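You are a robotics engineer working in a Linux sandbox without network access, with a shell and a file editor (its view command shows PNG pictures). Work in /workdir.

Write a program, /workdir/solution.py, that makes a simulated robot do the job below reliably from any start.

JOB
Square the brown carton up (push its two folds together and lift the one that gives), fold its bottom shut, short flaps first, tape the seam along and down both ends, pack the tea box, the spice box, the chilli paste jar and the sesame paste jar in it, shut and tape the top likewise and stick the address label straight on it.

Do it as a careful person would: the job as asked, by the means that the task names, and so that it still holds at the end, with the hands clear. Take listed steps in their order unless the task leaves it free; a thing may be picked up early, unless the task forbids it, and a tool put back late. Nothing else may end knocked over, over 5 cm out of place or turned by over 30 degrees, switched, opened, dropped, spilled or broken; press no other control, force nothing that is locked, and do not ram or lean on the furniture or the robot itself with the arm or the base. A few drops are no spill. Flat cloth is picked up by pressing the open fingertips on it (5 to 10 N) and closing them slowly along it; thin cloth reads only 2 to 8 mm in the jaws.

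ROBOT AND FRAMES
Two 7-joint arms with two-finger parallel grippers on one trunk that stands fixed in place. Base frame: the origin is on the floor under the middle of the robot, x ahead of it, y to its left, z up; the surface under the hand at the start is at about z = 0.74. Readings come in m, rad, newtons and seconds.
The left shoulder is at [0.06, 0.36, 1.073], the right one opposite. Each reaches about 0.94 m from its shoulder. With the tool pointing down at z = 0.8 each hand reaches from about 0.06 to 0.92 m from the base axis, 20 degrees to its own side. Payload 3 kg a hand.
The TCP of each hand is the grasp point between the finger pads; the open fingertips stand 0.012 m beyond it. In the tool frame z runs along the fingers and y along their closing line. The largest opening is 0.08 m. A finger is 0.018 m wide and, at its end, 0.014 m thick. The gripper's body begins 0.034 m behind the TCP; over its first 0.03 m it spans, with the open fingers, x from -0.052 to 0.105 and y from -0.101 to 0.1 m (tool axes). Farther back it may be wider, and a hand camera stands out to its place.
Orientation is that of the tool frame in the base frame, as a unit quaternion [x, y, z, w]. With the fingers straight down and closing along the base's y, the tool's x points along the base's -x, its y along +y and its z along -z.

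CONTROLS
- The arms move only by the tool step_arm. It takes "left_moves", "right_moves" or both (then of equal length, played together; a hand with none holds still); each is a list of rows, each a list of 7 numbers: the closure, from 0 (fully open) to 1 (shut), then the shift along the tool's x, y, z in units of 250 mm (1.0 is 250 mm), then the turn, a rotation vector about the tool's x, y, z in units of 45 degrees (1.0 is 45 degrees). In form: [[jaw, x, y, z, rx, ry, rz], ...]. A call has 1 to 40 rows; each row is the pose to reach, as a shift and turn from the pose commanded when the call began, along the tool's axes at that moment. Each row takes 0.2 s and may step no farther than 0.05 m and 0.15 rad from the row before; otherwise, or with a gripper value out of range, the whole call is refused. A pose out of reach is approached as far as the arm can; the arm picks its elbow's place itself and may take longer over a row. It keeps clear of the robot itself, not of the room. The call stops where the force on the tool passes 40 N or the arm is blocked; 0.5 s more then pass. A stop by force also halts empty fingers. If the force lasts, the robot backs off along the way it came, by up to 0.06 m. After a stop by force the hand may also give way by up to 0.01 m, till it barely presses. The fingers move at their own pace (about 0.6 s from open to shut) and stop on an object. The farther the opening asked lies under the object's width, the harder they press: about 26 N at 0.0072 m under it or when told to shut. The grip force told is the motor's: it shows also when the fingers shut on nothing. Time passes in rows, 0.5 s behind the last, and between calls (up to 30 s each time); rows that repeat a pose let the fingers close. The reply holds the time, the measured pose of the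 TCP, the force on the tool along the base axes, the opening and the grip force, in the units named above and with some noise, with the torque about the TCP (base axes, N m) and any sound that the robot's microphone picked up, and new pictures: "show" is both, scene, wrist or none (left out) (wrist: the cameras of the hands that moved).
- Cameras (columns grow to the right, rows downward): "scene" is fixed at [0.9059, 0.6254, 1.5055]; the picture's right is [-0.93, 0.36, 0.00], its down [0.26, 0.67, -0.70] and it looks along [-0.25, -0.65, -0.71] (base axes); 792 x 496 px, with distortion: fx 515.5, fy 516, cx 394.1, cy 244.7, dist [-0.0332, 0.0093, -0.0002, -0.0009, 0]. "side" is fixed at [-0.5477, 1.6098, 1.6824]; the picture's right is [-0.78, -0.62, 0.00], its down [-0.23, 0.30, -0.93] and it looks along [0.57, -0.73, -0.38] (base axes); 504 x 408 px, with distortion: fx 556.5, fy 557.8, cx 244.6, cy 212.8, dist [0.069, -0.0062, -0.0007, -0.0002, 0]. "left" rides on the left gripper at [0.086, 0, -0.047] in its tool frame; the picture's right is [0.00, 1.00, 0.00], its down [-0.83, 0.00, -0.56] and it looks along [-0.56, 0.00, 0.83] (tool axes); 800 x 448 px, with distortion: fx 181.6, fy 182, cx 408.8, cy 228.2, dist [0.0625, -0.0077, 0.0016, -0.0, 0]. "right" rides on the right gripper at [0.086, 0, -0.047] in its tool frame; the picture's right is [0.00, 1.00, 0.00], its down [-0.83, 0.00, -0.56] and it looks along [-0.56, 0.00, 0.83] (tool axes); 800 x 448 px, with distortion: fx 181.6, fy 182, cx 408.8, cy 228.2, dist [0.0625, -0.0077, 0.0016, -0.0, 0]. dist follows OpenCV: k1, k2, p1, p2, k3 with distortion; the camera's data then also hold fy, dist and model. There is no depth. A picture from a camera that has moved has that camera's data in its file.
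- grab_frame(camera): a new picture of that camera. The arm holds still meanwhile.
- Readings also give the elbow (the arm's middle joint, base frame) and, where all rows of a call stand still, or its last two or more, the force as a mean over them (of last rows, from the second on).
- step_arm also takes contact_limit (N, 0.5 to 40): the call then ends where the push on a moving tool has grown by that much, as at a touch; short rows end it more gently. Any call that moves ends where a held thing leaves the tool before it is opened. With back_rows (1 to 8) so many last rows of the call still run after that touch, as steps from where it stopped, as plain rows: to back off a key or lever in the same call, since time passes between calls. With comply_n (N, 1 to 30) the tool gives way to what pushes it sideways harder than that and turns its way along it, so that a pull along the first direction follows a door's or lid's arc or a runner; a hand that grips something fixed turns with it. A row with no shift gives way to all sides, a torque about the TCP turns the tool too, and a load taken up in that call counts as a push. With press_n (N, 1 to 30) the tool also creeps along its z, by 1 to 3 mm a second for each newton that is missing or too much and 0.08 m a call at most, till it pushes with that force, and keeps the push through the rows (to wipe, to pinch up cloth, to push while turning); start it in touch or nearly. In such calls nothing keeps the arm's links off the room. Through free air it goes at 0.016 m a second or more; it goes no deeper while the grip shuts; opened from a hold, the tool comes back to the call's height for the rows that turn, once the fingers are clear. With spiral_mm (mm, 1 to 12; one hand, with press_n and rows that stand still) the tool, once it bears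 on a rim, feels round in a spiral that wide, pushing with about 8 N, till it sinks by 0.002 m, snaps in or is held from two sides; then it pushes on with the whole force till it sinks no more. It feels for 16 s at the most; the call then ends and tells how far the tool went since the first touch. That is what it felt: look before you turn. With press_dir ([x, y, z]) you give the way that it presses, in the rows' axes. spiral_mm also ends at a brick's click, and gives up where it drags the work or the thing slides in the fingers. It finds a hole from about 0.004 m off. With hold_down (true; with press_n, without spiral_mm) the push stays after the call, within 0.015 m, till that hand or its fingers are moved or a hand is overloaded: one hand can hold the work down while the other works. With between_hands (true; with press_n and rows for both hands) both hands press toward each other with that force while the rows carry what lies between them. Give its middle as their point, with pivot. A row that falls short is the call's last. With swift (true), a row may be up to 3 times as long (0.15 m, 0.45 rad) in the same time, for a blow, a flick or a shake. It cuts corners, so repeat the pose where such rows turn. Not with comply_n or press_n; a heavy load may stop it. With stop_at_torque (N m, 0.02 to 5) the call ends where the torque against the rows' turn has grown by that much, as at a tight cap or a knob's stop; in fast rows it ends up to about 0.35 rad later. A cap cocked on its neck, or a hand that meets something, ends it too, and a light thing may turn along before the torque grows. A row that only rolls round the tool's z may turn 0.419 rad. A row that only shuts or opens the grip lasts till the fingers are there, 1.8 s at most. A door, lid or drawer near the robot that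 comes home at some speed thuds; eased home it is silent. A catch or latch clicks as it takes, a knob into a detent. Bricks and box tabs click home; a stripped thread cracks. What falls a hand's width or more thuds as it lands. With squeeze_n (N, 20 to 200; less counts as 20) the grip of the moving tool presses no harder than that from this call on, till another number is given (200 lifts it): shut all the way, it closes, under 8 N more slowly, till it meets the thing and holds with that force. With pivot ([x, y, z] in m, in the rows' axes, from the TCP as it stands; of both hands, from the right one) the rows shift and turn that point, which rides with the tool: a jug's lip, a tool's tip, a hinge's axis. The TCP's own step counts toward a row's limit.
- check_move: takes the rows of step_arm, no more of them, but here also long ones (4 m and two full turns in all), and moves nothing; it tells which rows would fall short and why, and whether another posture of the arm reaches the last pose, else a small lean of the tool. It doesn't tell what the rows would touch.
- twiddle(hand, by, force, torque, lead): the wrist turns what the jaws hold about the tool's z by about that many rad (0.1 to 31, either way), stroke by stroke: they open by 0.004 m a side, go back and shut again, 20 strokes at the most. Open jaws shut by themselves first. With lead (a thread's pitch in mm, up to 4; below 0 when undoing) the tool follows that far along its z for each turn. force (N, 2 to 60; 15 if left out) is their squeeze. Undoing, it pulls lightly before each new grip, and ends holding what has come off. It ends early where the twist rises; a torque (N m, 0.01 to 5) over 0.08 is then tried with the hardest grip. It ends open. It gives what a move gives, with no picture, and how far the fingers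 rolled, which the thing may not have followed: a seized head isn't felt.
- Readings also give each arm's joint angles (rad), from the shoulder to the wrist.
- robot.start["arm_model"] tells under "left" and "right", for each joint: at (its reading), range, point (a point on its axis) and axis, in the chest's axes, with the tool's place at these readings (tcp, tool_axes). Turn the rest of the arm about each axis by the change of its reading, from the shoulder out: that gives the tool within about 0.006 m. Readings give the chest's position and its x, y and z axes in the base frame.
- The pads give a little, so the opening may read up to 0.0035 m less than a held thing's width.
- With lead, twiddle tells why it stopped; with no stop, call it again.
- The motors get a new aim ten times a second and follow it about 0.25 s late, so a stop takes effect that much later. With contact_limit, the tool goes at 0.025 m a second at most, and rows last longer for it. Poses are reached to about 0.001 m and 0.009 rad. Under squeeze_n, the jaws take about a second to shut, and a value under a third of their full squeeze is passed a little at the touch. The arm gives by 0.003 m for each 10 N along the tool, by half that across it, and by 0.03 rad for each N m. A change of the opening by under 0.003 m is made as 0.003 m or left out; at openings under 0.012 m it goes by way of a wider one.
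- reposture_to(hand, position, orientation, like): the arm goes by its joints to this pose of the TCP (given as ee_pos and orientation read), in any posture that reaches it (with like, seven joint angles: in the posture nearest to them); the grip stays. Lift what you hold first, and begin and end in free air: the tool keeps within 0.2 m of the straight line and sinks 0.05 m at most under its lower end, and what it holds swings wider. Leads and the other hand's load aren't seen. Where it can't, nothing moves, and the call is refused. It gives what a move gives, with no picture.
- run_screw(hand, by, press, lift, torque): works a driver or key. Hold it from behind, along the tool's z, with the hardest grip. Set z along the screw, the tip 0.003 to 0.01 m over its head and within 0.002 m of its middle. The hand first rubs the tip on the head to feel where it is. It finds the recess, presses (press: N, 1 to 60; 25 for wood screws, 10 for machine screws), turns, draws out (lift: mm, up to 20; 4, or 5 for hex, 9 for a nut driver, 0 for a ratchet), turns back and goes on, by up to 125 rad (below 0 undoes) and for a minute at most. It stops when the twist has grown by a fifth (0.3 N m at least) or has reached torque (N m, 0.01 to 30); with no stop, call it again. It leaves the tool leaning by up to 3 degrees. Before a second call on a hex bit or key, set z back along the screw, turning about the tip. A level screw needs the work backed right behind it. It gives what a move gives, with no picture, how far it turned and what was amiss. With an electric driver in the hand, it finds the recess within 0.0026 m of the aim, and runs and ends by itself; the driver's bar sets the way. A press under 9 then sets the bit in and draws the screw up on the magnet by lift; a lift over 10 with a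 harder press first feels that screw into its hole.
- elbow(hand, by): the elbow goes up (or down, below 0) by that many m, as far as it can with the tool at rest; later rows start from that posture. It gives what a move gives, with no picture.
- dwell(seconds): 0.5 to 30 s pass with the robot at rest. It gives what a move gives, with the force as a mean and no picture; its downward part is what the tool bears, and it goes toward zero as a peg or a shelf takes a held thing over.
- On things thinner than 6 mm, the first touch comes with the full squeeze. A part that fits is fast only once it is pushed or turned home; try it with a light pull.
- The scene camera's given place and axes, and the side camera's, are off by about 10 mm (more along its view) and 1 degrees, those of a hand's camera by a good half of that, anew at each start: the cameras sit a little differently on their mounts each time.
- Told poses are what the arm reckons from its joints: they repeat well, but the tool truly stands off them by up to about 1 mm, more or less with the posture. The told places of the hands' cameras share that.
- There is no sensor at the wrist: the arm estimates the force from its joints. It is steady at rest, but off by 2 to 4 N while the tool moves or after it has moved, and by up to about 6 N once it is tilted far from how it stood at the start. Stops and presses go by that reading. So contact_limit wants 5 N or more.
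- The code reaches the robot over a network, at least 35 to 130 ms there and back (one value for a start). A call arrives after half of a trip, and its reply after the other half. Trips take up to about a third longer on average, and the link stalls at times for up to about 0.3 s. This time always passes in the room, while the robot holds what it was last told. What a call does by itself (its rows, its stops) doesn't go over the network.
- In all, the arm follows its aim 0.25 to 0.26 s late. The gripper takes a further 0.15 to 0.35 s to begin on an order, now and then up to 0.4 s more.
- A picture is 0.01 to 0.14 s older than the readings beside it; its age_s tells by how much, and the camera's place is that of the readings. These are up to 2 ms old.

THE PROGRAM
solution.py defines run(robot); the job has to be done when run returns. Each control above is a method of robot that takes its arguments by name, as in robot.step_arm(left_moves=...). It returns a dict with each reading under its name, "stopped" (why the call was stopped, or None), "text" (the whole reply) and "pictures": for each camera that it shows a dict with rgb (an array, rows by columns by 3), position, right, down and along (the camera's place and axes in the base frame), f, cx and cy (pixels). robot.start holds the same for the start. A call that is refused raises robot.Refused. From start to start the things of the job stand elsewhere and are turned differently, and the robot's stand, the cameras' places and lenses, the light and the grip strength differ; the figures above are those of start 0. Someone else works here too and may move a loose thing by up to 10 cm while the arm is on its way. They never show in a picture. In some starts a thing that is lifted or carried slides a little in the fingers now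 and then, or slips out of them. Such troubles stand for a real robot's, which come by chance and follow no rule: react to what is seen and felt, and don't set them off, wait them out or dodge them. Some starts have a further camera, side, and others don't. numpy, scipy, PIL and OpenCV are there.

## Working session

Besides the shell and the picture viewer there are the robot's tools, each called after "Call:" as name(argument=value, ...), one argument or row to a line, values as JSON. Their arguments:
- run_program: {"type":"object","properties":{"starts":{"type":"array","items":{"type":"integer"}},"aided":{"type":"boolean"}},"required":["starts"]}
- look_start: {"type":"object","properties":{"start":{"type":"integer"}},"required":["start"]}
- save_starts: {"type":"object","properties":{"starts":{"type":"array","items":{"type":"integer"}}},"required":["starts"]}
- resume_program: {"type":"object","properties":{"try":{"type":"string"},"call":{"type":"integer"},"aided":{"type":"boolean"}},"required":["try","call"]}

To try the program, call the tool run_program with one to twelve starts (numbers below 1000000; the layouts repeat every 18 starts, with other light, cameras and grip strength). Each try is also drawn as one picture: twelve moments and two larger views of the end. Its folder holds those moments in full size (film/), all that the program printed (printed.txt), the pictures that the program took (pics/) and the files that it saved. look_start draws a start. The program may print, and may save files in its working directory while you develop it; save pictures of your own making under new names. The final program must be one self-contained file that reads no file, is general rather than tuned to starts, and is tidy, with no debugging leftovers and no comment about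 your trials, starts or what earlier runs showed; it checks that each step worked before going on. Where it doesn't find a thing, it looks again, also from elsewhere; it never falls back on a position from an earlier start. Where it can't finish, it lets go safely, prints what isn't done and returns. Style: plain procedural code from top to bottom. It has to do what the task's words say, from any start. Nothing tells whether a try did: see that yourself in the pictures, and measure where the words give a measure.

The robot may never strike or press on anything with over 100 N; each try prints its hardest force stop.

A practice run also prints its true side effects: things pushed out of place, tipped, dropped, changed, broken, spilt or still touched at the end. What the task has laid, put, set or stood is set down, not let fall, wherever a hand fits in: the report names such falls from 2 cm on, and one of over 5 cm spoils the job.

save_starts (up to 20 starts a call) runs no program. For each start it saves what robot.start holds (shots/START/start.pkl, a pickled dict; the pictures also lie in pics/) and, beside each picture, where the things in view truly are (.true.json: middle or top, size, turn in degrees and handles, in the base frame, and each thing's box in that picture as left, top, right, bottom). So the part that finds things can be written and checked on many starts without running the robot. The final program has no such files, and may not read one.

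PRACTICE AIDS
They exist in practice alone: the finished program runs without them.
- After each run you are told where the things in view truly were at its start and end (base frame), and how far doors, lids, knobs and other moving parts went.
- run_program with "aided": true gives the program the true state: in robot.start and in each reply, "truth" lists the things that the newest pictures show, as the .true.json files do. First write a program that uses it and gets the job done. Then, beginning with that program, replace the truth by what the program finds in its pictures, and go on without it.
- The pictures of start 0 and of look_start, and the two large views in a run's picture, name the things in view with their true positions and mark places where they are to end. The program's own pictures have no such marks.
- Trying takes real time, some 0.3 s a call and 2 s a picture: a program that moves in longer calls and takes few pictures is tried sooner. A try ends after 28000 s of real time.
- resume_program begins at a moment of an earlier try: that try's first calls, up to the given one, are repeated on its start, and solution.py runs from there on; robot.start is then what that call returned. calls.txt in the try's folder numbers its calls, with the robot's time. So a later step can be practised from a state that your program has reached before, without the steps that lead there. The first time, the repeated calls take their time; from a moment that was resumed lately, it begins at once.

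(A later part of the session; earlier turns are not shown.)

```bash
cd /workdir && cat src/e_steps.py
```

```text
# ---------------------------------------------------------------- looking round

def fingertips_on(point, normal, axes, jaw=1, gap=0):
    """The pose at which the fingertips stand gap off a surface with that outward normal."""
    gap += (0.054 - 0.04 * jaw) * abs(normal @ axes[:, 1]) + 0.0087 * abs(normal @ axes[:, 0])
    return point + gap * normal - 0.0123 * axes[:, 2], axes, jaw


def leaning(hand, yaw, lean):
    """Axes of a hand that reaches in from its own side with the fingers side by side and the camera outside."""
    return rot(Z, yaw) @ rot(X, -SIDE[hand] * lean) @ down(-90 * SIDE[hand])


def look_from_sides(around, height):
    views = look(**{hand: (vec(around[0] - 0.02, around[1] + 0.15 * SIDE[hand], height), leaning(hand, 0, 12), 0)
                    for hand in HANDS})
    for hand in HANDS:
        relax(hand)
    return views


def look_for(name, find, around, height):
    """Looks at a place from both sides till find() answers, higher up each time."""
    for rise in (0, 0.05, 0.1):
        found = find(look_from_sides(around[:2] - vec(rise, 0), height + rise))
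        if found is not None:
            return found
    raise RuntimeError(f'the {name} is not to be seen as it should be')


def survey():
    """Calibrates the cameras, finds all things, and picks the places to work at and to keep the goods."""
    move_both(lambda hand: at_height(aim(hand), max(1.04, aim(hand)[0][2])))
    views = []
    for rise in (0, 0.07):
        for x, y, z, lean, yaw in ((0.52, 0.23, 1.1, 0, 0), (0.66, 0.16, 1.04, 0, 85), (0.66, 0.19, 1.08, 0, 170),
                                   (0.6, 0.23, 1.04, 20, 90), (0.66, 0.22, 1.04, 0, 0)):
            views += look(**{hand: (vec(x - rise, side * y, z + rise), rot(X, -side * lean) @ down(-side * yaw), 0)
                             for hand, side in SIDE.items()})
        matches = match_features(views[-10:])
        calibrate(views[-10:], matches)
        balance(views)
        points = calibrate(views[-10:], matches, find_flat(views[-10:], (0.62, -0.05), 0.35))
        for view in views:
            update_view(view)
        places = {name: find_good(views, name, (0.65, 0.1), 0.45) for name in GOODS}
        places.update({'carton': find_flat(views, (0.62, -0.05), 0.35), 'tape gun': find_gun(views, (0.65, -0.25), 0.45),
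                       'label': find_label(views, (0.75, -0.25), 0.45)})
        missing = [name for name, pose in places.items() if pose is None]
        if not missing:
            break
    else:
        raise RuntimeError('not found: ' + ', '.join(missing))
    y = max(0.03, placed(np.vstack(GUN), places['tape gun'])[:, 1].max() + 0.4, places['label'][1] + 0.4)
    state['edge'] = find_table_edge(views, y)
    state['wall'] = min(-0.52, hand_points(gun_grasp(places['tape gun']))[:, 1].min() - 0.004)
    x = max(0.56, state['edge'] + 0.137)
    nearer = np.clip(0.6, x - 0.04, x + 0.02)
    state['spots'] = dict(crosswise=vec(x, y, 0), lengthwise=vec(x, y, -10),
                          taping=vec(nearer, max(0.03, y - 0.15), 70 * (0.575 - nearer)))
    state['spots']['gun'] = vec(min(nearer + 0.03, places['label'][0] - 0.26), state['spots']['taping'][1] - 0.21, 0, 1)
    front = max(0.48, find_table_edge(views, y + 0.6) + 0.075)
    state['bays'] = [vec(front + dx, y + dy) for dy in (0.645, 0.54) for dx in (0.1, 0)]
    board = points[(abs(points - [0.95, 0, TABLE + 0.17]) < [0.35, 0.3, 0.08]).all(1)]
    state['board'] = np.median(board[:, 0] - 0.36 * (board[:, 2] - TABLE)) if len(board) > 20 else np.inf
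    state['places'], state['gun start'] = places, places['tape gun']


# ---------------------------------------------------------------- handling the goods

# How far a carried good stays over the table.
LIFT = 0.025


def jaw_for(width):
    return max(0.0, 1 - width / 0.08)


def hand_points(pose):
    """Points on the outside of the hand at this pose."""
    position, axes, jaw = pose
    half = 0.04 * (1 - jaw)
    points = [(x, side * (half + y), z) for side in (1, -1) for x in (-0.009, 0.009)
              for y, z in ((0, 0.012), (0.014, 0.012), (0, -0.015), (0.02, -0.015))]
    points += [(x, y, z) for x in (-0.03, 0.03) for y in np.linspace(-0.1, 0.1, 9) for z in (-0.04, -0.11)]
    points += [(x, y, z) for y in (-0.02, 0.02) for x, z in ((-0.053, -0.045), (0.095, -0.05), (0.115, -0.07))]
    return position + np.array(points) @ axes.T


def off_board(points):
    """How far the points are from the leaflet's board, which leans back."""
    return state['board'] + 0.36 * (points[:, 2] - TABLE) - points[:, 0] - 0.01


def clearance(name, points):
    """How far the points stay from the leaflet's board, the label's feeder, the carton and the other goods."""
    places = state['places']
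    carton = (state['carton']['pose'], vec(0.34, 0.28, 0.155)) if 'carton' in state else (places['carton'], vec(0.25, 0.36, 0.012))
    things = [(places[other], good_size(other, places[other])) for other in GOODS.keys() - {name}]
    gaps = [off_board(points)]
    for pose, size in things + [carton, (places['label'], vec(0.17, 0.12, 0.075))]:
        local = abs((points - placed(Z * size[2] / 2, pose)) @ rot(Z, pose[2]))
        if size[0] == size[1]:
            local[:, 0], local[:, 1] = np.hypot(local[:, 0], local[:, 1]), 0
        gaps.append((local - size / 2).max(1))
    return np.min(gaps)


def handy(hand, pose):
    """Whether the hand can take this pose and lift from there."""
    return max(stretch(hand, pose[0] + Z * rise, pose[1]) for rise in (0, 0.1)) < 0.705 and abs(twist(hand, *pose[:2])) < 145


def grasps(hand, name, point, ways):
    """The grasps at a point of the good for those ways (turn, tilt) that are handy, the best first, each with its turn."""
    pose, options = state['places'][name], []
    for turn, tilt in ways:
        span = good_size(name, pose)[0 if turn % 180 == 90 else 1]
        grasp = placed(point, pose), down(pose[2] + turn) @ rot(Y, tilt), jaw_for(span + 0.018)
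        if handy(hand, grasp):
            travel = np.degrees(Rotation.from_matrix(aim(hand)[1].T @ grasp[1]).magnitude())
            options.append((abs(tilt) + travel / 12 + 600 * span - 6000 * min(0.012, clearance(name, hand_points(grasp))), grasp, turn))
    return [option[1:] for option in sorted(options, key=lambda option: option[0])]


def top_grasps(hand, name, depth, across_only):
    length, width, height = good_size(name, state['places'][name])
    turns = range(0, 360, 10 if length == width else 180 if across_only else 90)
    return grasps(hand, name, Z * (height - depth), [(turn, tilt) for turn in turns for tilt in (0, 10, -10, 18, -18, 25, -25, 32, -32)])


def seek(hand, name, find):
    """Finds a thing that isn't where it was, looking from farther off and from several sides."""
    around = state['places'][name]
    beyond = np.linalg.norm(around[:2] - [0.06, 0.36 * SIDE[hand]]) - 0.7
    for back, yaw in ((0.05, 0), (0.12, -60), (0.12, 50)):
        spot = vec(*around[:2], 1.08) - rot(Z, bearing(hand, around)) @ X * max(back, beyond)
        pose = find(look(**{hand: (spot, down(yaw * SIDE[hand]), 0)}), around)
        if pose is not None:
            state['places'][name] = pose
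            return
    raise RuntimeError(f'the {name} is not to be found')


def find_anew(name):
    """Finds a good that has fallen or been moved, and sees from two sides how it rests."""
    seek('left', name, lambda views, around: find_fallen(views, name, around, 0.3))
    around = state['places'][name]
    views = [view for yaw in (0, -90) for view in look(left=(placed((-0.07, 0, 0.19), (*around[:2], yaw)), down(yaw), 0))]
    pose = find_fallen(views, name, around, 0.05)
    if pose is not None:
        state['places'][name] = pose


def carry(hand, name, path, **options):
    """Moves a hand with the good it holds. Tells whether that is still in the fingers."""
    width = opening(hand)
    stopped = try_move(**{hand: path}, **options)
    state['places'][name] = vec(*aim(hand)[0][:2], *state['places'][name][2:])
    return not stopped and opening(hand) > width - 0.008


def low_route(hand, name, goal):
    """Waypoints that carry a lifted good to just over the goal, close to the table wherever nothing is in the way."""
    rows = [aim(hand)] + interpolate({hand: route(hand, shifted(goal, Z * LIFT))}, 0.15, 0.7)[hand]
    rises = []
    for pose in rows:
        points = np.vstack([hand_points(pose), drum(*pose[0][:2], 0.042, TABLE + LIFT, TABLE + 0.06)])
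        rises.append(max((0, 0.07, 0.145), key=lambda rise: min(0.008, clearance(name, points + Z * rise))))
    return [within_reach(hand, shifted(pose, Z * max(rises[max(0, index - 1):index + 2]))) for index, pose in enumerate(rows)]


def lift_good(hand, name, grasp, span):
    """Grips a good where it is span wide and lifts it. Tells whether that worked."""
    move(**{hand: route(hand, at_height(grasp, max(TABLE + 0.11, grasp[0][2] + 0.05)))})
    if not try_move(**{hand: grasp}, speed=0.06):
        try_move(**{hand: shifted(grasp, 0, 1)}, hold=3, squeeze_n=20)
    if abs(opening(hand) - span) < 0.007 and carry(hand, name, shifted(grasp, Z * LIFT, 1), speed=0.07):
        return True
    move(**{hand: [(None, None, grasp[2])] * 4 + [within_reach(hand, at_height(grasp, TABLE + 0.17))]})
    return False


def park(hand):
    """Takes an empty hand up and to its own side."""
    move(**{hand: within_reach(hand, at_height(aim(hand), TABLE + 0.25))})
    move(**{hand: route(hand, (vec(0.55, 0.3 * SIDE[hand], 1.06), leaning(hand, 0, 12), 0))})


def put_right(name):
    """Turns a fallen good up by a quarter. One that lies awkwardly or stands out of the left hand's reach is moved first."""
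    pose = state['places'][name]
    length, width, height = good_size(name, pose)
    slanting = grasps('left', name, vec(length / 2 - 0.016, 0, height - 0.021), [(0, 45), (180, -30)] if pose[3] else [])
    plans = [('left', grasp, 90) for grasp, _ in slanting if clearance(name, hand_points(grasp)) > 0.005]
    plans += [(hand, grasp, 0) for hand in HANDS for grasp, _ in top_grasps(hand, name, 0.021, True)[:3]]
    spots = level_grid(np.arange(max(state['edge'] + 0.08, state['bays'][1][0]), 0.85, 0.03), np.arange(-0.2, state['bays'][0][1], 0.03), TABLE)
    for hand, grasp, roll in plans:
        yaw, space, reach = (-90, 0.13, 0.66) if hand == 'left' else (pose[2], 0.055, 0.8)
        turn = rot(Z, yaw) @ rot(Y, -roll) @ rot(Z, -pose[2])
        for spot in sorted(spots.reshape(-1, 3), key=lambda spot: np.linalg.norm(spot[:2] - pose[:2])):
            end = spot + Z * (length if roll else height) / 2 + turn @ (grasp[0] - placed(Z * height / 2, pose)), turn @ grasp[1], 1
            around = np.vstack([drum(0, 0, radius, 0, 0.05) for radius in np.linspace(0.02, space, 4)]) + spot
            if np.linalg.norm(spot[:2] - [0.06, 0.36]) < reach and handy(hand, end) and clearance(name, np.vstack([around, hand_points(end)])) > 0.005:
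                if hand == 'right':
                    park('left')
                move(**{hand: route(hand, within_reach(hand, at_height(grasp, TABLE + 0.2)))})
                if lift_good(hand, name, grasp, width) and carry(hand, name, [shifted(row, Z * 0.015) for row in low_route(hand, name, end)]):
                    set_down(hand, name, end)
                park(hand)
                return find_anew(name)
    raise RuntimeError(f'the {name} is out of reach')


def pick_good(name, depth, across_only):
    """Takes a good with the left hand, once a close look shows it at rest. Returns the grasp and the good's turn in it."""
    for _ in range(12):
        around, options = state['places'][name], top_grasps('left', name, depth, across_only)
        if around[3] or not options:
            put_right(name)
            continue
        move(left=route('left', within_reach('left', at_height(shifted(options[0][0], 0, 0), max(aim('left')[0][2] - 0.05, TABLE + 0.15)))))
        pose = find_good(look(left=at_height(shifted(options[0][0], 0, 0), TABLE + 0.125)), name, around, 0.05)
        if pose is None:
            find_anew(name)
            continue
        state['places'][name] = pose
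        for grasp, turn in top_grasps('left', name, depth, across_only)[:1]:
            if np.linalg.norm((pose - around)[:2]) < 0.01:
                if lift_good('left', name, grasp, GOODS[name][0 if turn % 180 == 90 else 1]):
                    return grasp, turn
                find_anew(name)
    raise RuntimeError(f'the {name} does not stay in the fingers')


def set_down(hand, name, pose):
    """Lowers the held good till it stands, lets go and lifts the hand away. Tells whether it was held all the way."""
    held = carry(hand, name, shifted(pose, Z * 0.015), speed=0.08)
    if held:
        try_move(**{hand: pose}, speed=0.025, contact_limit=7)
    jaw = jaw_for(opening(hand) + 0.009)
    move(**{hand: [(None, None, jaw)] * 3 + [shifted(pose, Z * 0.11, jaw)]}, speed=0.15)
    return held


def clear_goods():
    """Stands the goods aside, out of the way of the arms, the freest and leftmost first."""
    def ease(name):
        room = [clearance(name, hand_points(grasp)) for grasp, _ in top_grasps('left', name, 0.016, False)[:1]]
        return min(0.012, sum(room)), state['places'][name][1]

    waiting = state.setdefault('waiting', list(GOODS))
    for _ in range(12):
        name, bay = max(waiting, key=ease), state['bays'][-len(waiting)]
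        grasp, turn = pick_good(name, 0.016, False)
        yaw = state['places'][name][2] + turn
        wide = turn % 180 == 90 and 'box' in name
        goal = min((0, 180) if wide else (-90, 90), key=lambda angle: abs(wrap(angle - yaw)) + 90 * (angle > 0))
        pose = vec(*bay, grasp[0][2]), rot(Z, goal - yaw) @ grasp[1], 1
        if carry('left', name, low_route('left', name, pose)) and set_down('left', name, pose):
            state['places'][name] = vec(*bay, 90, 0)
            waiting.remove(name)
        else:
            find_anew(name)
        if not waiting:
            return
    raise RuntimeError('the goods could not be stood aside')


# ---------------------------------------------------------------- opening the carton

def look_at_flat():
    around = state['places']['carton']
    state['places']['carton'] = look_for('flat carton', lambda views: find_flat(views, around, 0.15), around, TABLE + 0.26)
    return state['places']['carton']


def slide_flat():
    """Slides the flat carton to the working place under the fingertips of both hands."""
    goal = state['spots']['crosswise'] - Y * 0.075
    for _ in range(6):
        pose = look_at_flat()
        if np.linalg.norm((pose - goal)[:2]) < 0.015 and abs(pose[2]) < 5:
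            return pose
        turn = np.clip(pose[2], -90, 90)
        start = np.clip(pose[2], -45, 45)

        def touch(hand, share, height):
            yaw = start - turn * share
            return fingertips_on(placed((0, 0.11 * SIDE[hand], height), (*(pose + (goal - pose) * share)[:2], yaw)),
                                 Z, leaning(hand, yaw, 3), 0.5)

        move_both(lambda hand: touch(hand, 0, 0.035))
        move_both(lambda hand: touch(hand, 0, 0.006), speed=0.04)
        move_both(lambda hand: [touch(hand, share, 0.006) for share in np.linspace(0, 1, 12)] + [touch(hand, 1, 0.006), touch(hand, 1, 0.04)],
                  speed=0.12, turn=0.5)
    raise RuntimeError('the flat carton does not follow the fingers')


def look_at_tube():
    around = state['tube']
    tube = state['tube'] = look_for('opened carton', lambda views: find_tube(views, around), around, TABLE + 0.3)
    state['places']['carton'] = vec(*placed(Y * -0.075, tube)[:2], tube[2])


def push_folds(peak):
    """Pushes the two folds together, lifts the right one over to the peak angle, and lets it spring back square."""
    tube = state['tube']

    def edge_at(hand, y, z, lean):
        axes = leaning(hand, tube[2], lean)
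        return placed((0, y, z), tube) - axes @ vec(-0.0087, 0, 0.0123), axes, 0

    def push(hand, angle, slack=0):
        if hand == 'left':
            y = np.interp(angle, (12, 40, 83, 90, 105, 120, 136, 150), (0.098, 0.102, 0.107, 0.116, 0.137, 0.165, 0.25, 0.28))
            return edge_at(hand, y + slack, np.interp(angle, (30, 90), (0.003, 0.012)), np.interp(angle, (30, 80), (8, 30)))
        radius = slack + np.interp(angle, (12, 40, 90, 120), (0.143, 0.145, 0.146, 0.148))
        return edge_at(hand, -0.105 - radius * cos(angle), 0.0035 + radius * sin(angle),
                       np.interp(angle, (0, 40, 90, 136), (22, 28, 25, 10)))

    start = tube[3]
    move_both(lambda hand: [at_height(push(hand, start, 0.02), aim(hand)[0][2] - 0.05), shifted(push(hand, start, 0.02), Z * 0.03)])
    move_both(lambda hand: push(hand, start, 0.017), speed=0.05)
    move_both(lambda hand: push(hand, start), speed=0.02)
    move_both(lambda hand: [push(hand, angle) for angle in np.linspace(start, peak, 34)], speed=0.1, hold=6)
    move(right=[push('right', angle, 0.012) for angle in np.linspace(peak - 6, 66, 10)], speed=0.1)
    move_both(lambda hand: at_height(aim(hand), TABLE + 0.22))


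def square_up():
    peak = 136
    for _ in range(5):
        if 'tube' not in state or state['tube'][3] < 10:
            flat = slide_flat()
            state['tube'] = vec(*placed(Y * 0.075, flat)[:2], flat[2], 2)
        if state['tube'][3] > 73:
            return
        push_folds(peak)
        look_at_tube()
        peak += 5 * (state['tube'][3] > 55)
    raise RuntimeError('the carton does not stay square')


def between_hands(hand, middle, yaw, roll, half, jaw, droop=0):
    """A level hand's pose with its fingertips flat on a wall, half off the middle; roll turns it about the line of push."""
    outward = rot(Z, yaw) @ Y * SIDE[hand]
    axes = rot(Z, yaw) @ rot(Y, roll) @ rot(X, -90 * SIDE[hand]) @ down() @ rot(Y, -droop * sin(roll))
    return fingertips_on(middle + outward * half, outward, axes, jaw)


def turn_hands_down():
    for hand in HANDS:
        reposture(hand, (aim(hand)[0] + vec(0, 0.05 * SIDE[hand], 0.03), leaning(hand, 0, 12), 0))


def stand_up():
    """Takes the lying carton between the hands and stands it bottom up."""
    if 'carton' in state:
        return
    square_up()
    tube = state['tube']
    start, end = placed((0, -0.106 * cos(tube[3]), 0.108), tube), placed((0.03, 0, 0.127), state['spots']['crosswise'])

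    def grip(hand, middle, share, half=0.105):
        return between_hands(hand, middle, tube[2] * (1 - share), 90 * share, half, 0.45, 5)

    move_both(lambda hand: grip(hand, start + Z * 0.14, 0, 0.15))
    move_both(lambda hand: grip(hand, start, 0, 0.135), speed=0.12)
    move_both(lambda hand: grip(hand, start, 0), speed=0.04, hold=2)
    move_both(lambda hand: [grip(hand, start + Z * 0.085, 0), grip(hand, end + Z * 0.05, 1)], speed=0.1, turn=0.5)
    move_both(lambda hand: grip(hand, end, 1), speed=0.05)
    move_both(lambda hand: [grip(hand, end, 1, 0.112), grip(hand, end, 1, 0.14), grip(hand, end + Z * 0.18, 1, 0.15)], speed=0.15)
    turn_hands_down()
    state['carton'] = dict(pose=state['spots']['crosswise'], lengthwise=False, middle=0.126, flaps=dict.fromkeys(FLAPS, 0))
    look_at_carton()
```

```bash
cd /workdir && cat src/f_flaps.py src/d_things.py
```

```text
# ---------------------------------------------------------------- flaps

def look_at_carton(moved=()):
    carton = state['carton']
    for _ in range(2):
        around = carton['pose']
        look_for('carton', lambda views: find_carton(views, moved), around, TABLE + carton['middle'] + 0.25)
        if np.linalg.norm((carton['pose'] - around)[:2]) < 0.04:
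            break
    return carton


def check_flaps(flaps, expected, tolerance):
    state['carton']['flaps'].update(dict.fromkeys(flaps, expected))
    angles = look_at_carton(flaps)['flaps']
    for flap in flaps:
        if abs(angles[flap] - expected) > tolerance:
            raise RuntimeError(f'the {flap} flap stands at {angles[flap]:.0f} degrees')


def stands_at(spot):
    miss = state['carton']['pose'] - state['spots'][spot]
    return np.linalg.norm(miss[:2]) < 0.015 and abs(miss[2]) < 4


def on_carton(x, y, z):
    """A point given from the middle of the standing carton's shut upper face."""
    return placed((x, y, state['carton']['middle'] + 0.0527 + z), state['carton']['pose'])


def on_flap(flap, angle, radius, axes, jaw=1, gap=0, inside=False):
    """The pose at which the fingertips touch a flap that is bent inward by angle."""
    distance, height = hinge(flap)
    outward = rot(Z, state['carton']['pose'][2]) @ FLAPS[flap]
    point = placed(Z * height, state['carton']['pose']) + outward * (distance - radius * sin(angle)) + Z * radius * cos(angle)
    return fingertips_on(point, (outward * cos(angle) + Z * sin(angle)) * (-1 if inside else 1), axes, jaw, gap + 0.0017)


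def lift_hands():
    move_both(lambda hand: at_height(aim(hand), max(aim(hand)[0][2], on_carton(0, 0, 0.11)[2])))


def fold_short_flaps():
    """Folds both upright short flaps in at once, past flat, so that they stay more than half shut."""
    carton = state['carton']

    def push(hand, angle, gap=0, beyond=0):
        axes = rot(Z, carton['pose'][2]) @ rot(X, -SIDE[hand] * np.interp(angle, (90, 125), (42, 32))) @ down()
        return on_flap(hand, angle, beyond + np.interp(angle, (60, 135), (0.05, 0.032)), axes, gap=gap)

    start = min(carton['flaps'][hand] for hand in HANDS)
    move_both(lambda hand: push(hand, min(start, 10), 0.03, 0.05))
    move_both(lambda hand: [push(hand, start, 0.02)] + [push(hand, angle) for angle in np.linspace(start, 118, 12)], speed=0.07, hold=8)
    move_both(lambda hand: [push(hand, angle, 0.003) for angle in np.linspace(118, 35, 7)], speed=0.1)
    lift_hands()
    check_flaps(HANDS, 62, 22)


def spread_flaps():
    """Bends the left and right flaps out to make room for the hand. Bent farther, they would not stay shut later."""
    carton = state['carton']

    def push(hand, angle, gap=0, radius=0.06):
        return on_flap(hand, angle, radius, leaning(hand, carton['pose'][2], 12), gap=gap, inside=True)

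    start = max(carton['flaps'][hand] for hand in HANDS)
    move_both(lambda hand: push(hand, start, 0.015, 0.1))
    move_both(lambda hand: [push(hand, start, 0.015)] + [push(hand, angle) for angle in np.linspace(start, -103, 12)], speed=0.08, hold=5)
    move_both(lambda hand: [push(hand, angle, 0.003) for angle in np.linspace(-103, -35, 7)], speed=0.1)
    lift_hands()
    check_flaps(HANDS, -54, 15)


def gather_flaps(flaps, peak):
    """Sweeps two facing flaps, which are spread, up and inward to the peak angle."""
    carton = state['carton']
    yaw = carton['pose'][2] - 90 * ('far' in flaps)

    def push(hand, angle, gap=0, beyond=0):
        flap = flaps[HANDS.index(hand)]
        lean = np.interp(angle, (-60, 60), (-18, 12) if flap == 'far' else (15, 30))
        return on_flap(flap, angle, beyond + np.interp(angle, (20, 100), (0.06, 0.043)), leaning(hand, yaw, lean), gap=gap)

    start = min(0, *(carton['flaps'][flap] for flap in flaps)) - 16
    move_both(lambda hand: route(hand, at_height(push(hand, start, 0, 0.025), on_carton(0, 0, 0.12)[2])))
    move_both(lambda hand: [push(hand, start, 0, 0.025)] + [push(hand, angle) for angle in np.linspace(start, peak, 18)], speed=0.06, hold=8)
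    move_both(lambda hand: [push(hand, angle, 0.003) for angle in np.linspace(peak, peak / 2 - 25, 6)], speed=0.1)
    lift_hands()
    check_flaps(flaps, 0.72 * peak - 16, 20)


def turn_carton(spot):
    """Gives the empty carton a quarter turn on the table by one of its upright long flaps."""
    carton = state['carton']
    lengthwise = spot != 'crosswise'
    flap, way = ('right', 1) if lengthwise else ('near', -1)
    if carton['lengthwise'] != lengthwise:
        order = ['far', 'left', 'near', 'right']
        carton.update(pose=carton['pose'] - Z * 90 * way, lengthwise=lengthwise,
                      flaps={order[(index + way) % 4]: carton['flaps'][name] for index, name in enumerate(order)})
    start, goal = carton['pose'], state['spots'][spot]
    (distance, height), angle = hinge(flap), carton['flaps'][flap]
    point = FLAPS[flap] * (distance - 0.055 * sin(angle)) + Z * (height + 0.055 * cos(angle))
    axes = rot(np.cross(FLAPS[flap], Z), angle) @ down(135 + 45 * way)

    def pinch(share, rise, jaw):
        pose = start + (goal - start) * share
        return placed(point + Z * rise, pose), rot(Z, pose[2]) @ axes, jaw

    move(left=shifted(aim('left'), Y * 0.13), right=pinch(0, 0.06, 0.5))
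    move(right=pinch(0, 0, 0.5), speed=0.1)
    move(right=pinch(0, 0, 1), hold=4, squeeze_n=200)
    if opening('right') < 0.0015:
        raise RuntimeError('the fingers missed the flap')
    move(right=[pinch(share, 0.001, 1) for share in np.linspace(0, 1, 20)])
    carton['pose'] = goal
    move(right=[pinch(1, 0, 0.5)] * 4 + [pinch(1, 0.06, 0.5)], speed=0.15)
    look_at_carton()
    push_carton(spot)


def push_carton(spot):
    """Slides the carton back to its place between the hands if it has strayed."""
    carton, goal = state['carton'], state['spots'][spot]

    def grip(hand, share, gap, rise=0, roll=90):
        pose = carton['pose'] + (goal - carton['pose']) * share
        return between_hands(hand, placed(Z * (carton['middle'] + 0.015 + rise), pose), pose[2], roll, hinge(hand)[0] + gap, 0.2, 6)

    for _ in range(3):
        if stands_at(spot):
            return
        move_both(lambda hand: [grip(hand, 0, 0.06, 0.2, 0), grip(hand, 0, 0.05, 0.13)])
        move_both(lambda hand: [grip(hand, 0, 0.025), grip(hand, 0, 0.008)], speed=0.08)
        move_both(lambda hand: [grip(hand, share, -0.001) for share in (0, *np.linspace(0, 1, 8), 1)], speed=0.04, turn=0.3)
        move_both(lambda hand: [grip(hand, 1, 0.006), grip(hand, 1, 0.03), grip(hand, 1, 0.05, 0.2)], speed=0.15)
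        turn_hands_down()
        carton['pose'] = goal
        look_at_carton()
    raise RuntimeError('the carton does not stay in its place')


def fold_long_flaps():
    """Holds both short flaps flat with the left hand and folds the long flaps over them, the right one first.

    A long flap is started by its top edge, pressing down, as a push from the side would slide the carton away.
    """
    carton = state['carton']
    yaw = carton['pose'][2]

    def push(hand, angle, gap=0, beyond=0):
        lean = np.interp(angle, (5, 45), (35, 55))
        radius = beyond + np.interp(angle, (min(10, carton['flaps'][hand]), 14, 35, 90), (0.075, 0.072, 0.07, 0.045))
        return on_flap(hand, angle, radius, leaning(hand, yaw, lean), jaw=0, gap=gap - 0.0087 * max(0, cos(angle + lean)))

    def sweep(hand):
        return [push(hand, angle) for angle in np.linspace(carton['flaps'][hand], 95, 18)]

    def ready(hand, beyond=0):
        return push(hand, carton['flaps'][hand], 0.025, beyond)

    press = fingertips_on(on_carton(0.033 * sin(carton['skew']), 0.033, -0.007), Z, leaning('left', yaw, 3), 0)
    move(left=shifted(press, Z * 0.1), right=ready('right', 0.04))
    move(left=press, right=ready('right'), speed=0.06)
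    move(right=sweep('right'), speed=0.05, hold=2)
    move(left=[shifted(press, Z * 0.11), shifted(press, Z * 0.11 + Y * 0.05), ready('left', 0.04), ready('left')], speed=0.12)
    move(left=sweep('left'), speed=0.05, hold=10)
    move_both(lambda hand: [on_flap(hand, angle, 0.045, leaning(hand, yaw, 55), 0, 0.003) for angle in range(80, 20, -10)], speed=0.1)
    lift_hands()
    carton['flaps'].update(far=85, near=85)
    check_flaps(HANDS, 50, 20)


def turn_over():
    """Takes the carton between the hands by its long walls and turns it end over end onto its taped bottom."""
    carton, goal = state['carton'], state['spots']['lengthwise']
    start, end = placed(Z * 0.118, carton['pose']), placed(Z * 0.0625, goal)

    def grip(hand, middle, share, half=0.0745):
        yaw = carton['pose'][2] + (goal[2] - carton['pose'][2]) * share
        return between_hands(hand, middle, yaw, 180 * share - 90, half, 0.2, 6)

    move_both(lambda hand: grip(hand, start + Z * 0.12, 0, 0.11))
    move_both(lambda hand: grip(hand, start, 0, 0.095), speed=0.08)
    move_both(lambda hand: grip(hand, start, 0), speed=0.03, hold=2)
    move_both(lambda hand: [grip(hand, start + Z * 0.06, 0), grip(hand, start + Z * 0.06, 0.5), grip(hand, end + Z * 0.08, 1)], speed=0.1, turn=0.6)
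    move_both(lambda hand: grip(hand, end, 1), speed=0.05)
    move_both(lambda hand: [grip(hand, end, 1, 0.082), grip(hand, end, 1, 0.1), grip(hand, end + Z * 0.2, 1, 0.12)], speed=0.15)
    turn_hands_down()
    carton.update(pose=goal, middle=0.0527)
    check_flaps(FLAPS, 0, 30)


# Where the goods stand in the carton: a box and a jar on each short flap of its bottom.
SLOTS = {'chilli paste jar': (0.042, -0.036), 'sesame paste jar': (-0.042, -0.036),
         'tea box': (-0.041, 0.033), 'spice box': (0.041, 0.033)}


def pack_good(name):
    """Stands one good in its slot, and takes it anew if it is then seen elsewhere."""
    carton, (x, y), (_, width, height) = state['carton'], SLOTS[name], GOODS[name][:3]
    level = max(0.063, height - 0.012)

    def in_slot(rise=0):
        return placed((x + y * sin(carton['skew']), y, FLOOR + level + rise), carton['pose']), rot(Z, carton['pose'][2] - 90) @ axes, 1

    seen = None
    for _ in range(5):
        if seen is None:
            grasp, turn = pick_good(name, height - level, True)
            axes, held = rot(Z, -state['places'][name][2] - turn) @ grasp[1], True
        else:
            yaw = carton['pose'][2] - 90
            yaw += wrap(seen[2] - yaw, 180) * ('box' in name)
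            axes, held = down(), lift_good('left', name, (placed(Z * (FLOOR + level + 0.003), seen), down(yaw), jaw_for(width + 0.012)), width)
        if held and carry('left', name, low_route('left', name, in_slot())):
            find_carton(look(left=aim('left'), right=aim('right')), ())
            if carry('left', name, in_slot(0.15)):
                set_down('left', name, in_slot())
        move(left=at_height(aim('left'), TABLE + 0.21))
        views = look(left=(on_carton(0, -0.02, 0.11), down(carton['pose'][2] - 90), 0))
        look_at_carton()
        seen = find_packed(views, name, carton['pose'], 0.085)
        if seen is None:
            find_anew(name)
        elif np.linalg.norm(seen[:2] - in_slot()[0][:2]) < 0.012:
            state['places'][name] = seen
            state['packed'].add(name)
            return
    raise RuntimeError(f'the {name} does not stand in the carton')


def pack_goods():
    for name in SLOTS:
        if name not in state['packed']:
            pack_good(name)


# Goods: length, width (across which they are gripped), height, and the colours of body, top and outline.
GOODS = {
    'tea box': (0.070, 0.048, 0.075, 'green', 'green', 'green'),
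    'spice box': (0.062, 0.040, 0.070, 'yellowish', 'yellow', 'yellowish'),
    'chilli paste jar': (0.054, 0.054, 0.074, 'red', 'gold glare', 'reddish yellowish glare'),
    'sesame paste jar': (0.052, 0.052, 0.066, 'black', 'gold glare', 'black yellowish glare'),
}
FLOOR = 0.008
# How a good can rest: upright, its top toward the yaw with a narrow or a broad side up, or upside down.
RESTS = [np.eye(3), rot(Y, 90), rot(Y, 90) @ rot(Z, 90), rot(Y, 180)]


def good_solid(name):
    length, width, height = GOODS[name][:3]
    if length == width:
        return drum(0, 0, width / 2, 0, height)
    return block((-length / 2, -width / 2, 0), (length / 2, width / 2, height))


def good_size(name, pose):
    return abs(RESTS[int(pose[3])]).round() @ GOODS[name][:3]


def on_good(name, points, pose):
    """Points of the good that rests at pose (x, y, yaw, rest)."""
    return placed((points - Z * GOODS[name][2] / 2) @ RESTS[int(pose[3])].T + Z * good_size(name, pose)[2] / 2, pose)


def find_good(views, name, around, reach):
    """Pose of an upright good, its length along the yaw, or None."""
    length, width, height, body, top, outline = GOODS[name]
    solid = good_solid(name)
    probes = [(top, np.vstack([solid[1::2] * [scale, scale, 1] for scale in (0.6, 0.9)])), (body, solid[1::2] * [0.7, 0.7, 0.25]),
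              ('grey', drum(0, 0, 0.055, height, height)[::4])]
    for pose, score in candidates(views, probes, around, reach, [0] if length == width else range(0, 180, 10), 0.003):
        pose, share = fit(views, lambda values: [placed(solid, values)], outline, pose, (0.02, 0.02, 20),
                          (8, 5, 3, 3) if len(views) > 1 else (12, 12, 8, 5, 3, 3))
        state['note'] = score, share
        if score > 0.4 and share > 0.5:
            return vec(*pose, 0)
    return None


def right_way_up(views, name, pose):
    """From -1 to 1, how much more a jar's lid or a box's bar codes show where they should than at the other end."""
    length, width, height = GOODS[name][:3]
    if length == width:
        colours, marks = 'gold brass glare', drum(0, 0, width / 2 - 0.002, height - 0.009, height - 0.002)
        normals = unit(marks * [1, 1, 0] + Z * 0.02)
    else:
        colours = 'grey'
        marks = np.vstack([block((-length / 2, -y, 0.15 * height), (length / 2, y, 0.3 * height)) for y in np.linspace(0.001, 0.012, 6)])
        normals = unit(marks * X)
    points, opposite = (on_good(name, each, pose)[None] for each in (marks, marks * [1, 1, -1] + Z * height))
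    contrasts = []
    for view in views:
        facing = ((on_good(name, marks + normals, pose) - points) * unit(view['camera'][0] - points)).sum(-1) > 0.2
        contrasts += list((agreement([view], colours, points) - agreement([view], colours, opposite))[facing])
    return sum(contrasts) / (len(contrasts) + 1)


def find_fallen(views, name, around, reach):
    """Pose of a good that may rest on any of its sides, or None."""
    body, outline, solid = GOODS[name][3].replace('ish', ''), GOODS[name][5], good_solid(name)
    probes = [(body, drum(0, 0, 0.012, 0.02, 0.035)), ('grey brown', drum(0, 0, 0.08, 0.03, 0.03))]
    core, fits = 0.85 * solid + 0.15 * solid.mean(0), []
    for place, score in candidates(views, probes, around, reach, [0]):
        for rest in range(4 * (score > 0.4)):
            probes = [(outline, on_good(name, core, (0, 0, 0, rest)).round(2) - Z * TABLE)]
            for turn in (0, 90):
                guess, _ = search(views, probes, place, 0.04, range(turn, turn + 90, 10))
                pose, share = fit(views, lambda values: [on_good(name, solid, (*values, rest))], outline, guess, (0.02, 0.02, 30), (10, 6, 4, 3))
                for each in (vec(*pose, rest), vec(*pose + Z * 180, rest)):
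                    fits.append((each, share + 0.4 * right_way_up(views, name, each) + score / 2 + 0.05 * (rest == 0)))
    state['note'] = [max((f[1] for f in fits if f[0][3] == r), default=0) for r in range(4)]
    return best_of(fits + [(None, 0.85)])[0]


def find_packed(views, name, around, reach):
    """Pose of a good that stands upright in the carton, by its top, or None."""
    colours = GOODS[name][4].replace('gold', 'brass').replace('yellow', 'amber')
    top = good_solid(name)[1::2] + Z * FLOOR
    probes = [(colours, np.vstack([top * [scale, scale, 1] for scale in (0.4, 0.85)]))]
    for pose, score in candidates(views, probes, around, reach, range(0, 180, 10), 0.003):
        pose, share = fit(views, lambda values: [placed(top, values)], colours, pose, (0.01, 0.01, 10), (8, 5, 3, 3))
        state['note'] = score, share
        if score > 0.6 and share > 0.5 and all(np.linalg.norm(pose[:2] - state['places'][other][:2]) > 0.03 for other in state['packed']):
            return vec(*pose, 0)
    return None


def find_flat(views, around, reach):
    """Pose of the flat carton's middle; at yaw 0 its bottom flaps point at the robot."""
    inside = level_grid(np.linspace(-0.118, 0.118, 6), np.linspace(-0.173, 0.173, 8), 0.01).reshape(-1, 3)
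    pose, score = search(views, [('brown', inside)], around, reach, range(-90, 90, 3))
    writing = level_grid(np.linspace(-0.02, 0.03, 20), np.linspace(-0.13, -0.02, 40), 0.0125)
    redness = [1 - agreement(views, 'brown', placed(writing, pose + [0, 0, turn])).mean() for turn in (0, 180)]
    pose[2] = wrap(pose[2] + 180 * np.argmax(redness))
    sheets = [block((-0.126, -0.03, 0), (0.126, 0.18, 0.0033)), block((-0.122, -0.18, 0.003), (0.122, -0.03, 0.006)),
              block((-0.122, 0.03, 0.007), (0.122, 0.18, 0.009)), block((-0.126, -0.18, 0.009), (0.126, 0.03, 0.0125))]
    pose, share = fit(views, lambda values: [placed(sheet, values) for sheet in sheets], 'brown', pose, (0.02, 0.02, 10))
    state['note'] = score, share, *redness
    return pose if score > 0.6 and share > 0.4 else None


# The tape gun's handle and roll, as it lies on its side.
GUN = [np.vstack([block((-0.151, -0.028, 0.016), (-0.03, -0.006, 0.042)), block((-0.151, -0.025, 0.013), (-0.03, -0.009, 0.045))]),
       drum(0.037, 0.0095, 0.0538, 0.004, 0.054)]


def on_gun(points, pose):
    """Points of the gun that lies at pose (x, y, yaw, side); side is -1 where it has fallen on its other side."""
    return placed(np.multiply(points, (1, pose[3], 1)), pose)


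def find_gun(views, around, reach):
    """Pose of the tape gun lying on either side, its roller toward the yaw."""
    handle = level_grid(np.linspace(-0.145, -0.045, 8), [-0.022, -0.012], 0.035).reshape(-1, 3)
    roll, hub = (drum(0.037, 0.01, radius, 0.052, 0.052) for radius in (0.047, 0.025))
    fits = []
    for side, probes in ((1, [('red', handle), ('orange', roll), ('red', hub)]),
                         (-1, [('red', handle), ('orange brown', roll[roll[:, 1] > 0.03]), ('steel', hub[hub[:, 1] < 0.01])])):
        pose, score = search(views, [(colours, points * [1, side, 1]) for colours, points in probes], around, reach, range(-180, 180, 3))
        fits.append((vec(*pose, side), score))
    pose, score = best_of(fits)
    pose[:3], share = fit(views, lambda values: [on_gun(part, (*values, pose[3])) for part in GUN], 'reddish yellowish', pose[:3], (0.02, 0.02, 10))
    state['note'] = fits[0][1], fits[1][1], share
    return pose if score > 0.62 and share > 0.35 else None


LABEL = block((-0.057, -0.038, 0), (0.057, 0.038, 0))[::2]


def find_label(views, around, reach):
    """Pose of the label on its feeder, which it overhangs toward the robot."""
    probes = [('white', level_grid(np.linspace(-0.052, 0.052, 7), [-0.034, 0.034], 0.075).reshape(-1, 3)),
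              ('dark', level_grid(np.linspace(-0.02, 0.075, 5), [-0.05, 0.05], 0.07).reshape(-1, 3))]
    fits = []
    for first in range(-90, 90, 36):
        pose, score = search(views, probes, around, reach, range(first, first + 36, 6), 0.003)
        pose, share = fit(views, lambda values: [placed(LABEL + Z * 0.075, values)], 'white', pose, (0.02, 0.02, 15), (8, 6, 4, 3))
        fits.append((pose, score * share))
    pose, quality = best_of(fits)
    state['note'] = [entry[1] for entry in fits]
    return pose if quality > 0.4 else None


def find_table_edge(views, y):
    """The x at which the table begins, near this y."""
    xs = np.arange(0.2, 0.75, 0.004)
    share = agreement(views, 'grey', level_grid(xs, y + np.arange(-0.3, 0.3, 0.004), TABLE)).mean(1)
    rise = np.convolve(share, [1] * 4 + [0.0] + [-1] * 4, 'same') + np.convolve(share, [0.3] * 12 + [0] + [-0.3] * 12, 'same')
    return xs[12 + rise[12:-12].argmax()]


def find_tube(views, around):
    """Pose of the wall that the opened carton lies on, and the angle to which its short walls are raised."""
    def shape(values):
        lower, upper = vec(0, 0, 0.0017), vec(0, -0.152 * cos(values[3]), 0.0017 + 0.152 * sin(values[3]))
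        long, short = block((-0.126, -0.105, -0.0017), (0.126, 0.105, 0.0017)), block((-0.122, -0.108, 0), (0.122, 0.108, 0))
        return [placed(part, values) for part in (long + lower, long + upper, np.vstack([short + lower, short + upper]))]

    fits = []
    for raised in (85, 60, 35, 8):
        corners = np.vstack(shape((0, 0, 0, raised))[:2])[::2] - Z * TABLE
        pose, _ = search(views, [('brown', 0.9 * corners + 0.1 * corners.mean(0))], around, 0.12, around[2] + np.arange(-30, 31, 5))
        fits.append(fit(views, shape, 'brown', (*pose, raised), (0.03, 0.03, 10, 20), (14, 10, 6, 3, 3)))
        if fits[-1][1] > 0.8:
            break
    values, share = best_of(fits)
    state['note'] = (share,)
    return values if share > 0.5 else None


# Half the carton's length and width, from its middle to the middle of a wall.
LONG, SHORT = 0.1065, 0.0765
FLAPS = {'left': Y, 'right': -Y, 'far': X, 'near': -X}


def hinge(flap):
    """Distance of an upper flap's hinge from the standing carton's axis, and its height over the table."""
    long_flap = state['carton']['lengthwise'] == (flap in HANDS)
    return (SHORT if long_flap else LONG), state['carton']['middle'] + (0.051 if long_flap else 0.047)


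def carton_panels(values):
    """The standing carton's solids for (x, y, yaw, skew, sway of the flaps it stands on, four upper flap angles)."""
    middle, half = state['carton']['middle'], vec(hinge('far')[0], hinge('left')[0]) + 0.0015
    solids = [block((*-half, middle - 0.05), (*half, middle + 0.048))]
    for (flap, outward), angle in zip(FLAPS.items(), values[5:]):
        distance, height = hinge(flap)
        panels = [(height, Z * cos(angle) - outward * sin(angle))]
        if middle > 0.1:
            panels.append((2 * middle - height, unit(abs(outward) * sin(values[4]) * (distance == SHORT) - Z)))
        for level, along in panels:
            across, width = np.cross(outward, Z), LONG + SHORT - distance - 0.003
            solids.append(outward * distance + Z * level + block((0, -width, -0.0017), (0.075, width, 0.0017))
                          @ [along, across, np.cross(along, across)])
    return [placed(solid + np.outer(solid[:, 1], X) * sin(values[3]), values) for solid in solids]


def find_carton(views, moved):
    """Updates what is known of the standing carton and returns it, or None if it doesn't look as expected.

    The flaps named in moved are looked for at any angle, the others near where they were.
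    """
    carton = state['carton']
    spread = 0.02, 0.02, 8, 3, 3, *(15 if flap in moved else 3 for flap in FLAPS)

    def refined(guess):
        return fit(views, carton_panels, 'brown orange', guess, spread, (12, 8, 5, 3, 3))

    def support(guess):
        panels = carton_panels(guess)
        return sum(len(find_outline(view, panels, 'brown orange', 3)[0])
                   - (1 - likeness(view, 'brown orange')[draw(view, panels) & view['clear']]).sum() / 40 for view in views)

    shape = 0, 0, *(carton['flaps'][flap] for flap in FLAPS)
    values, share = refined((*carton['pose'], *shape))
    if share < 0.8:
        corners = np.vstack([0.85 * solid + 0.15 * solid.mean(0) for solid in carton_panels((0, 0, 0, *shape))])
        corners[:, 2] = (corners[:, 2] - TABLE).round(2)
        pose, _ = search(views, [('brown orange', corners)], carton['pose'], 0.18, carton['pose'][2] + np.arange(-75, 76, 5))
        other, other_share = refined((*pose, *shape))
        if other_share > share + 0.1:
            values, share = other, other_share
    for index in (5 + list(FLAPS).index(flap) for flap in moved):
        trials = [np.where(np.arange(9) == index, angle, values) for angle in range(-60, 85, 8)]
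        trial, points = best_of([(trial, support(trial)) for trial in trials])
        if points > support(values) + 20:
            values, share = refined(trial)
    state['note'] = (share, values[4] / 100)
    if share < 0.6:
        return None
    carton.update(pose=values[:3], skew=values[3], flaps=dict(zip(FLAPS, values[5:])))
    return carton
```

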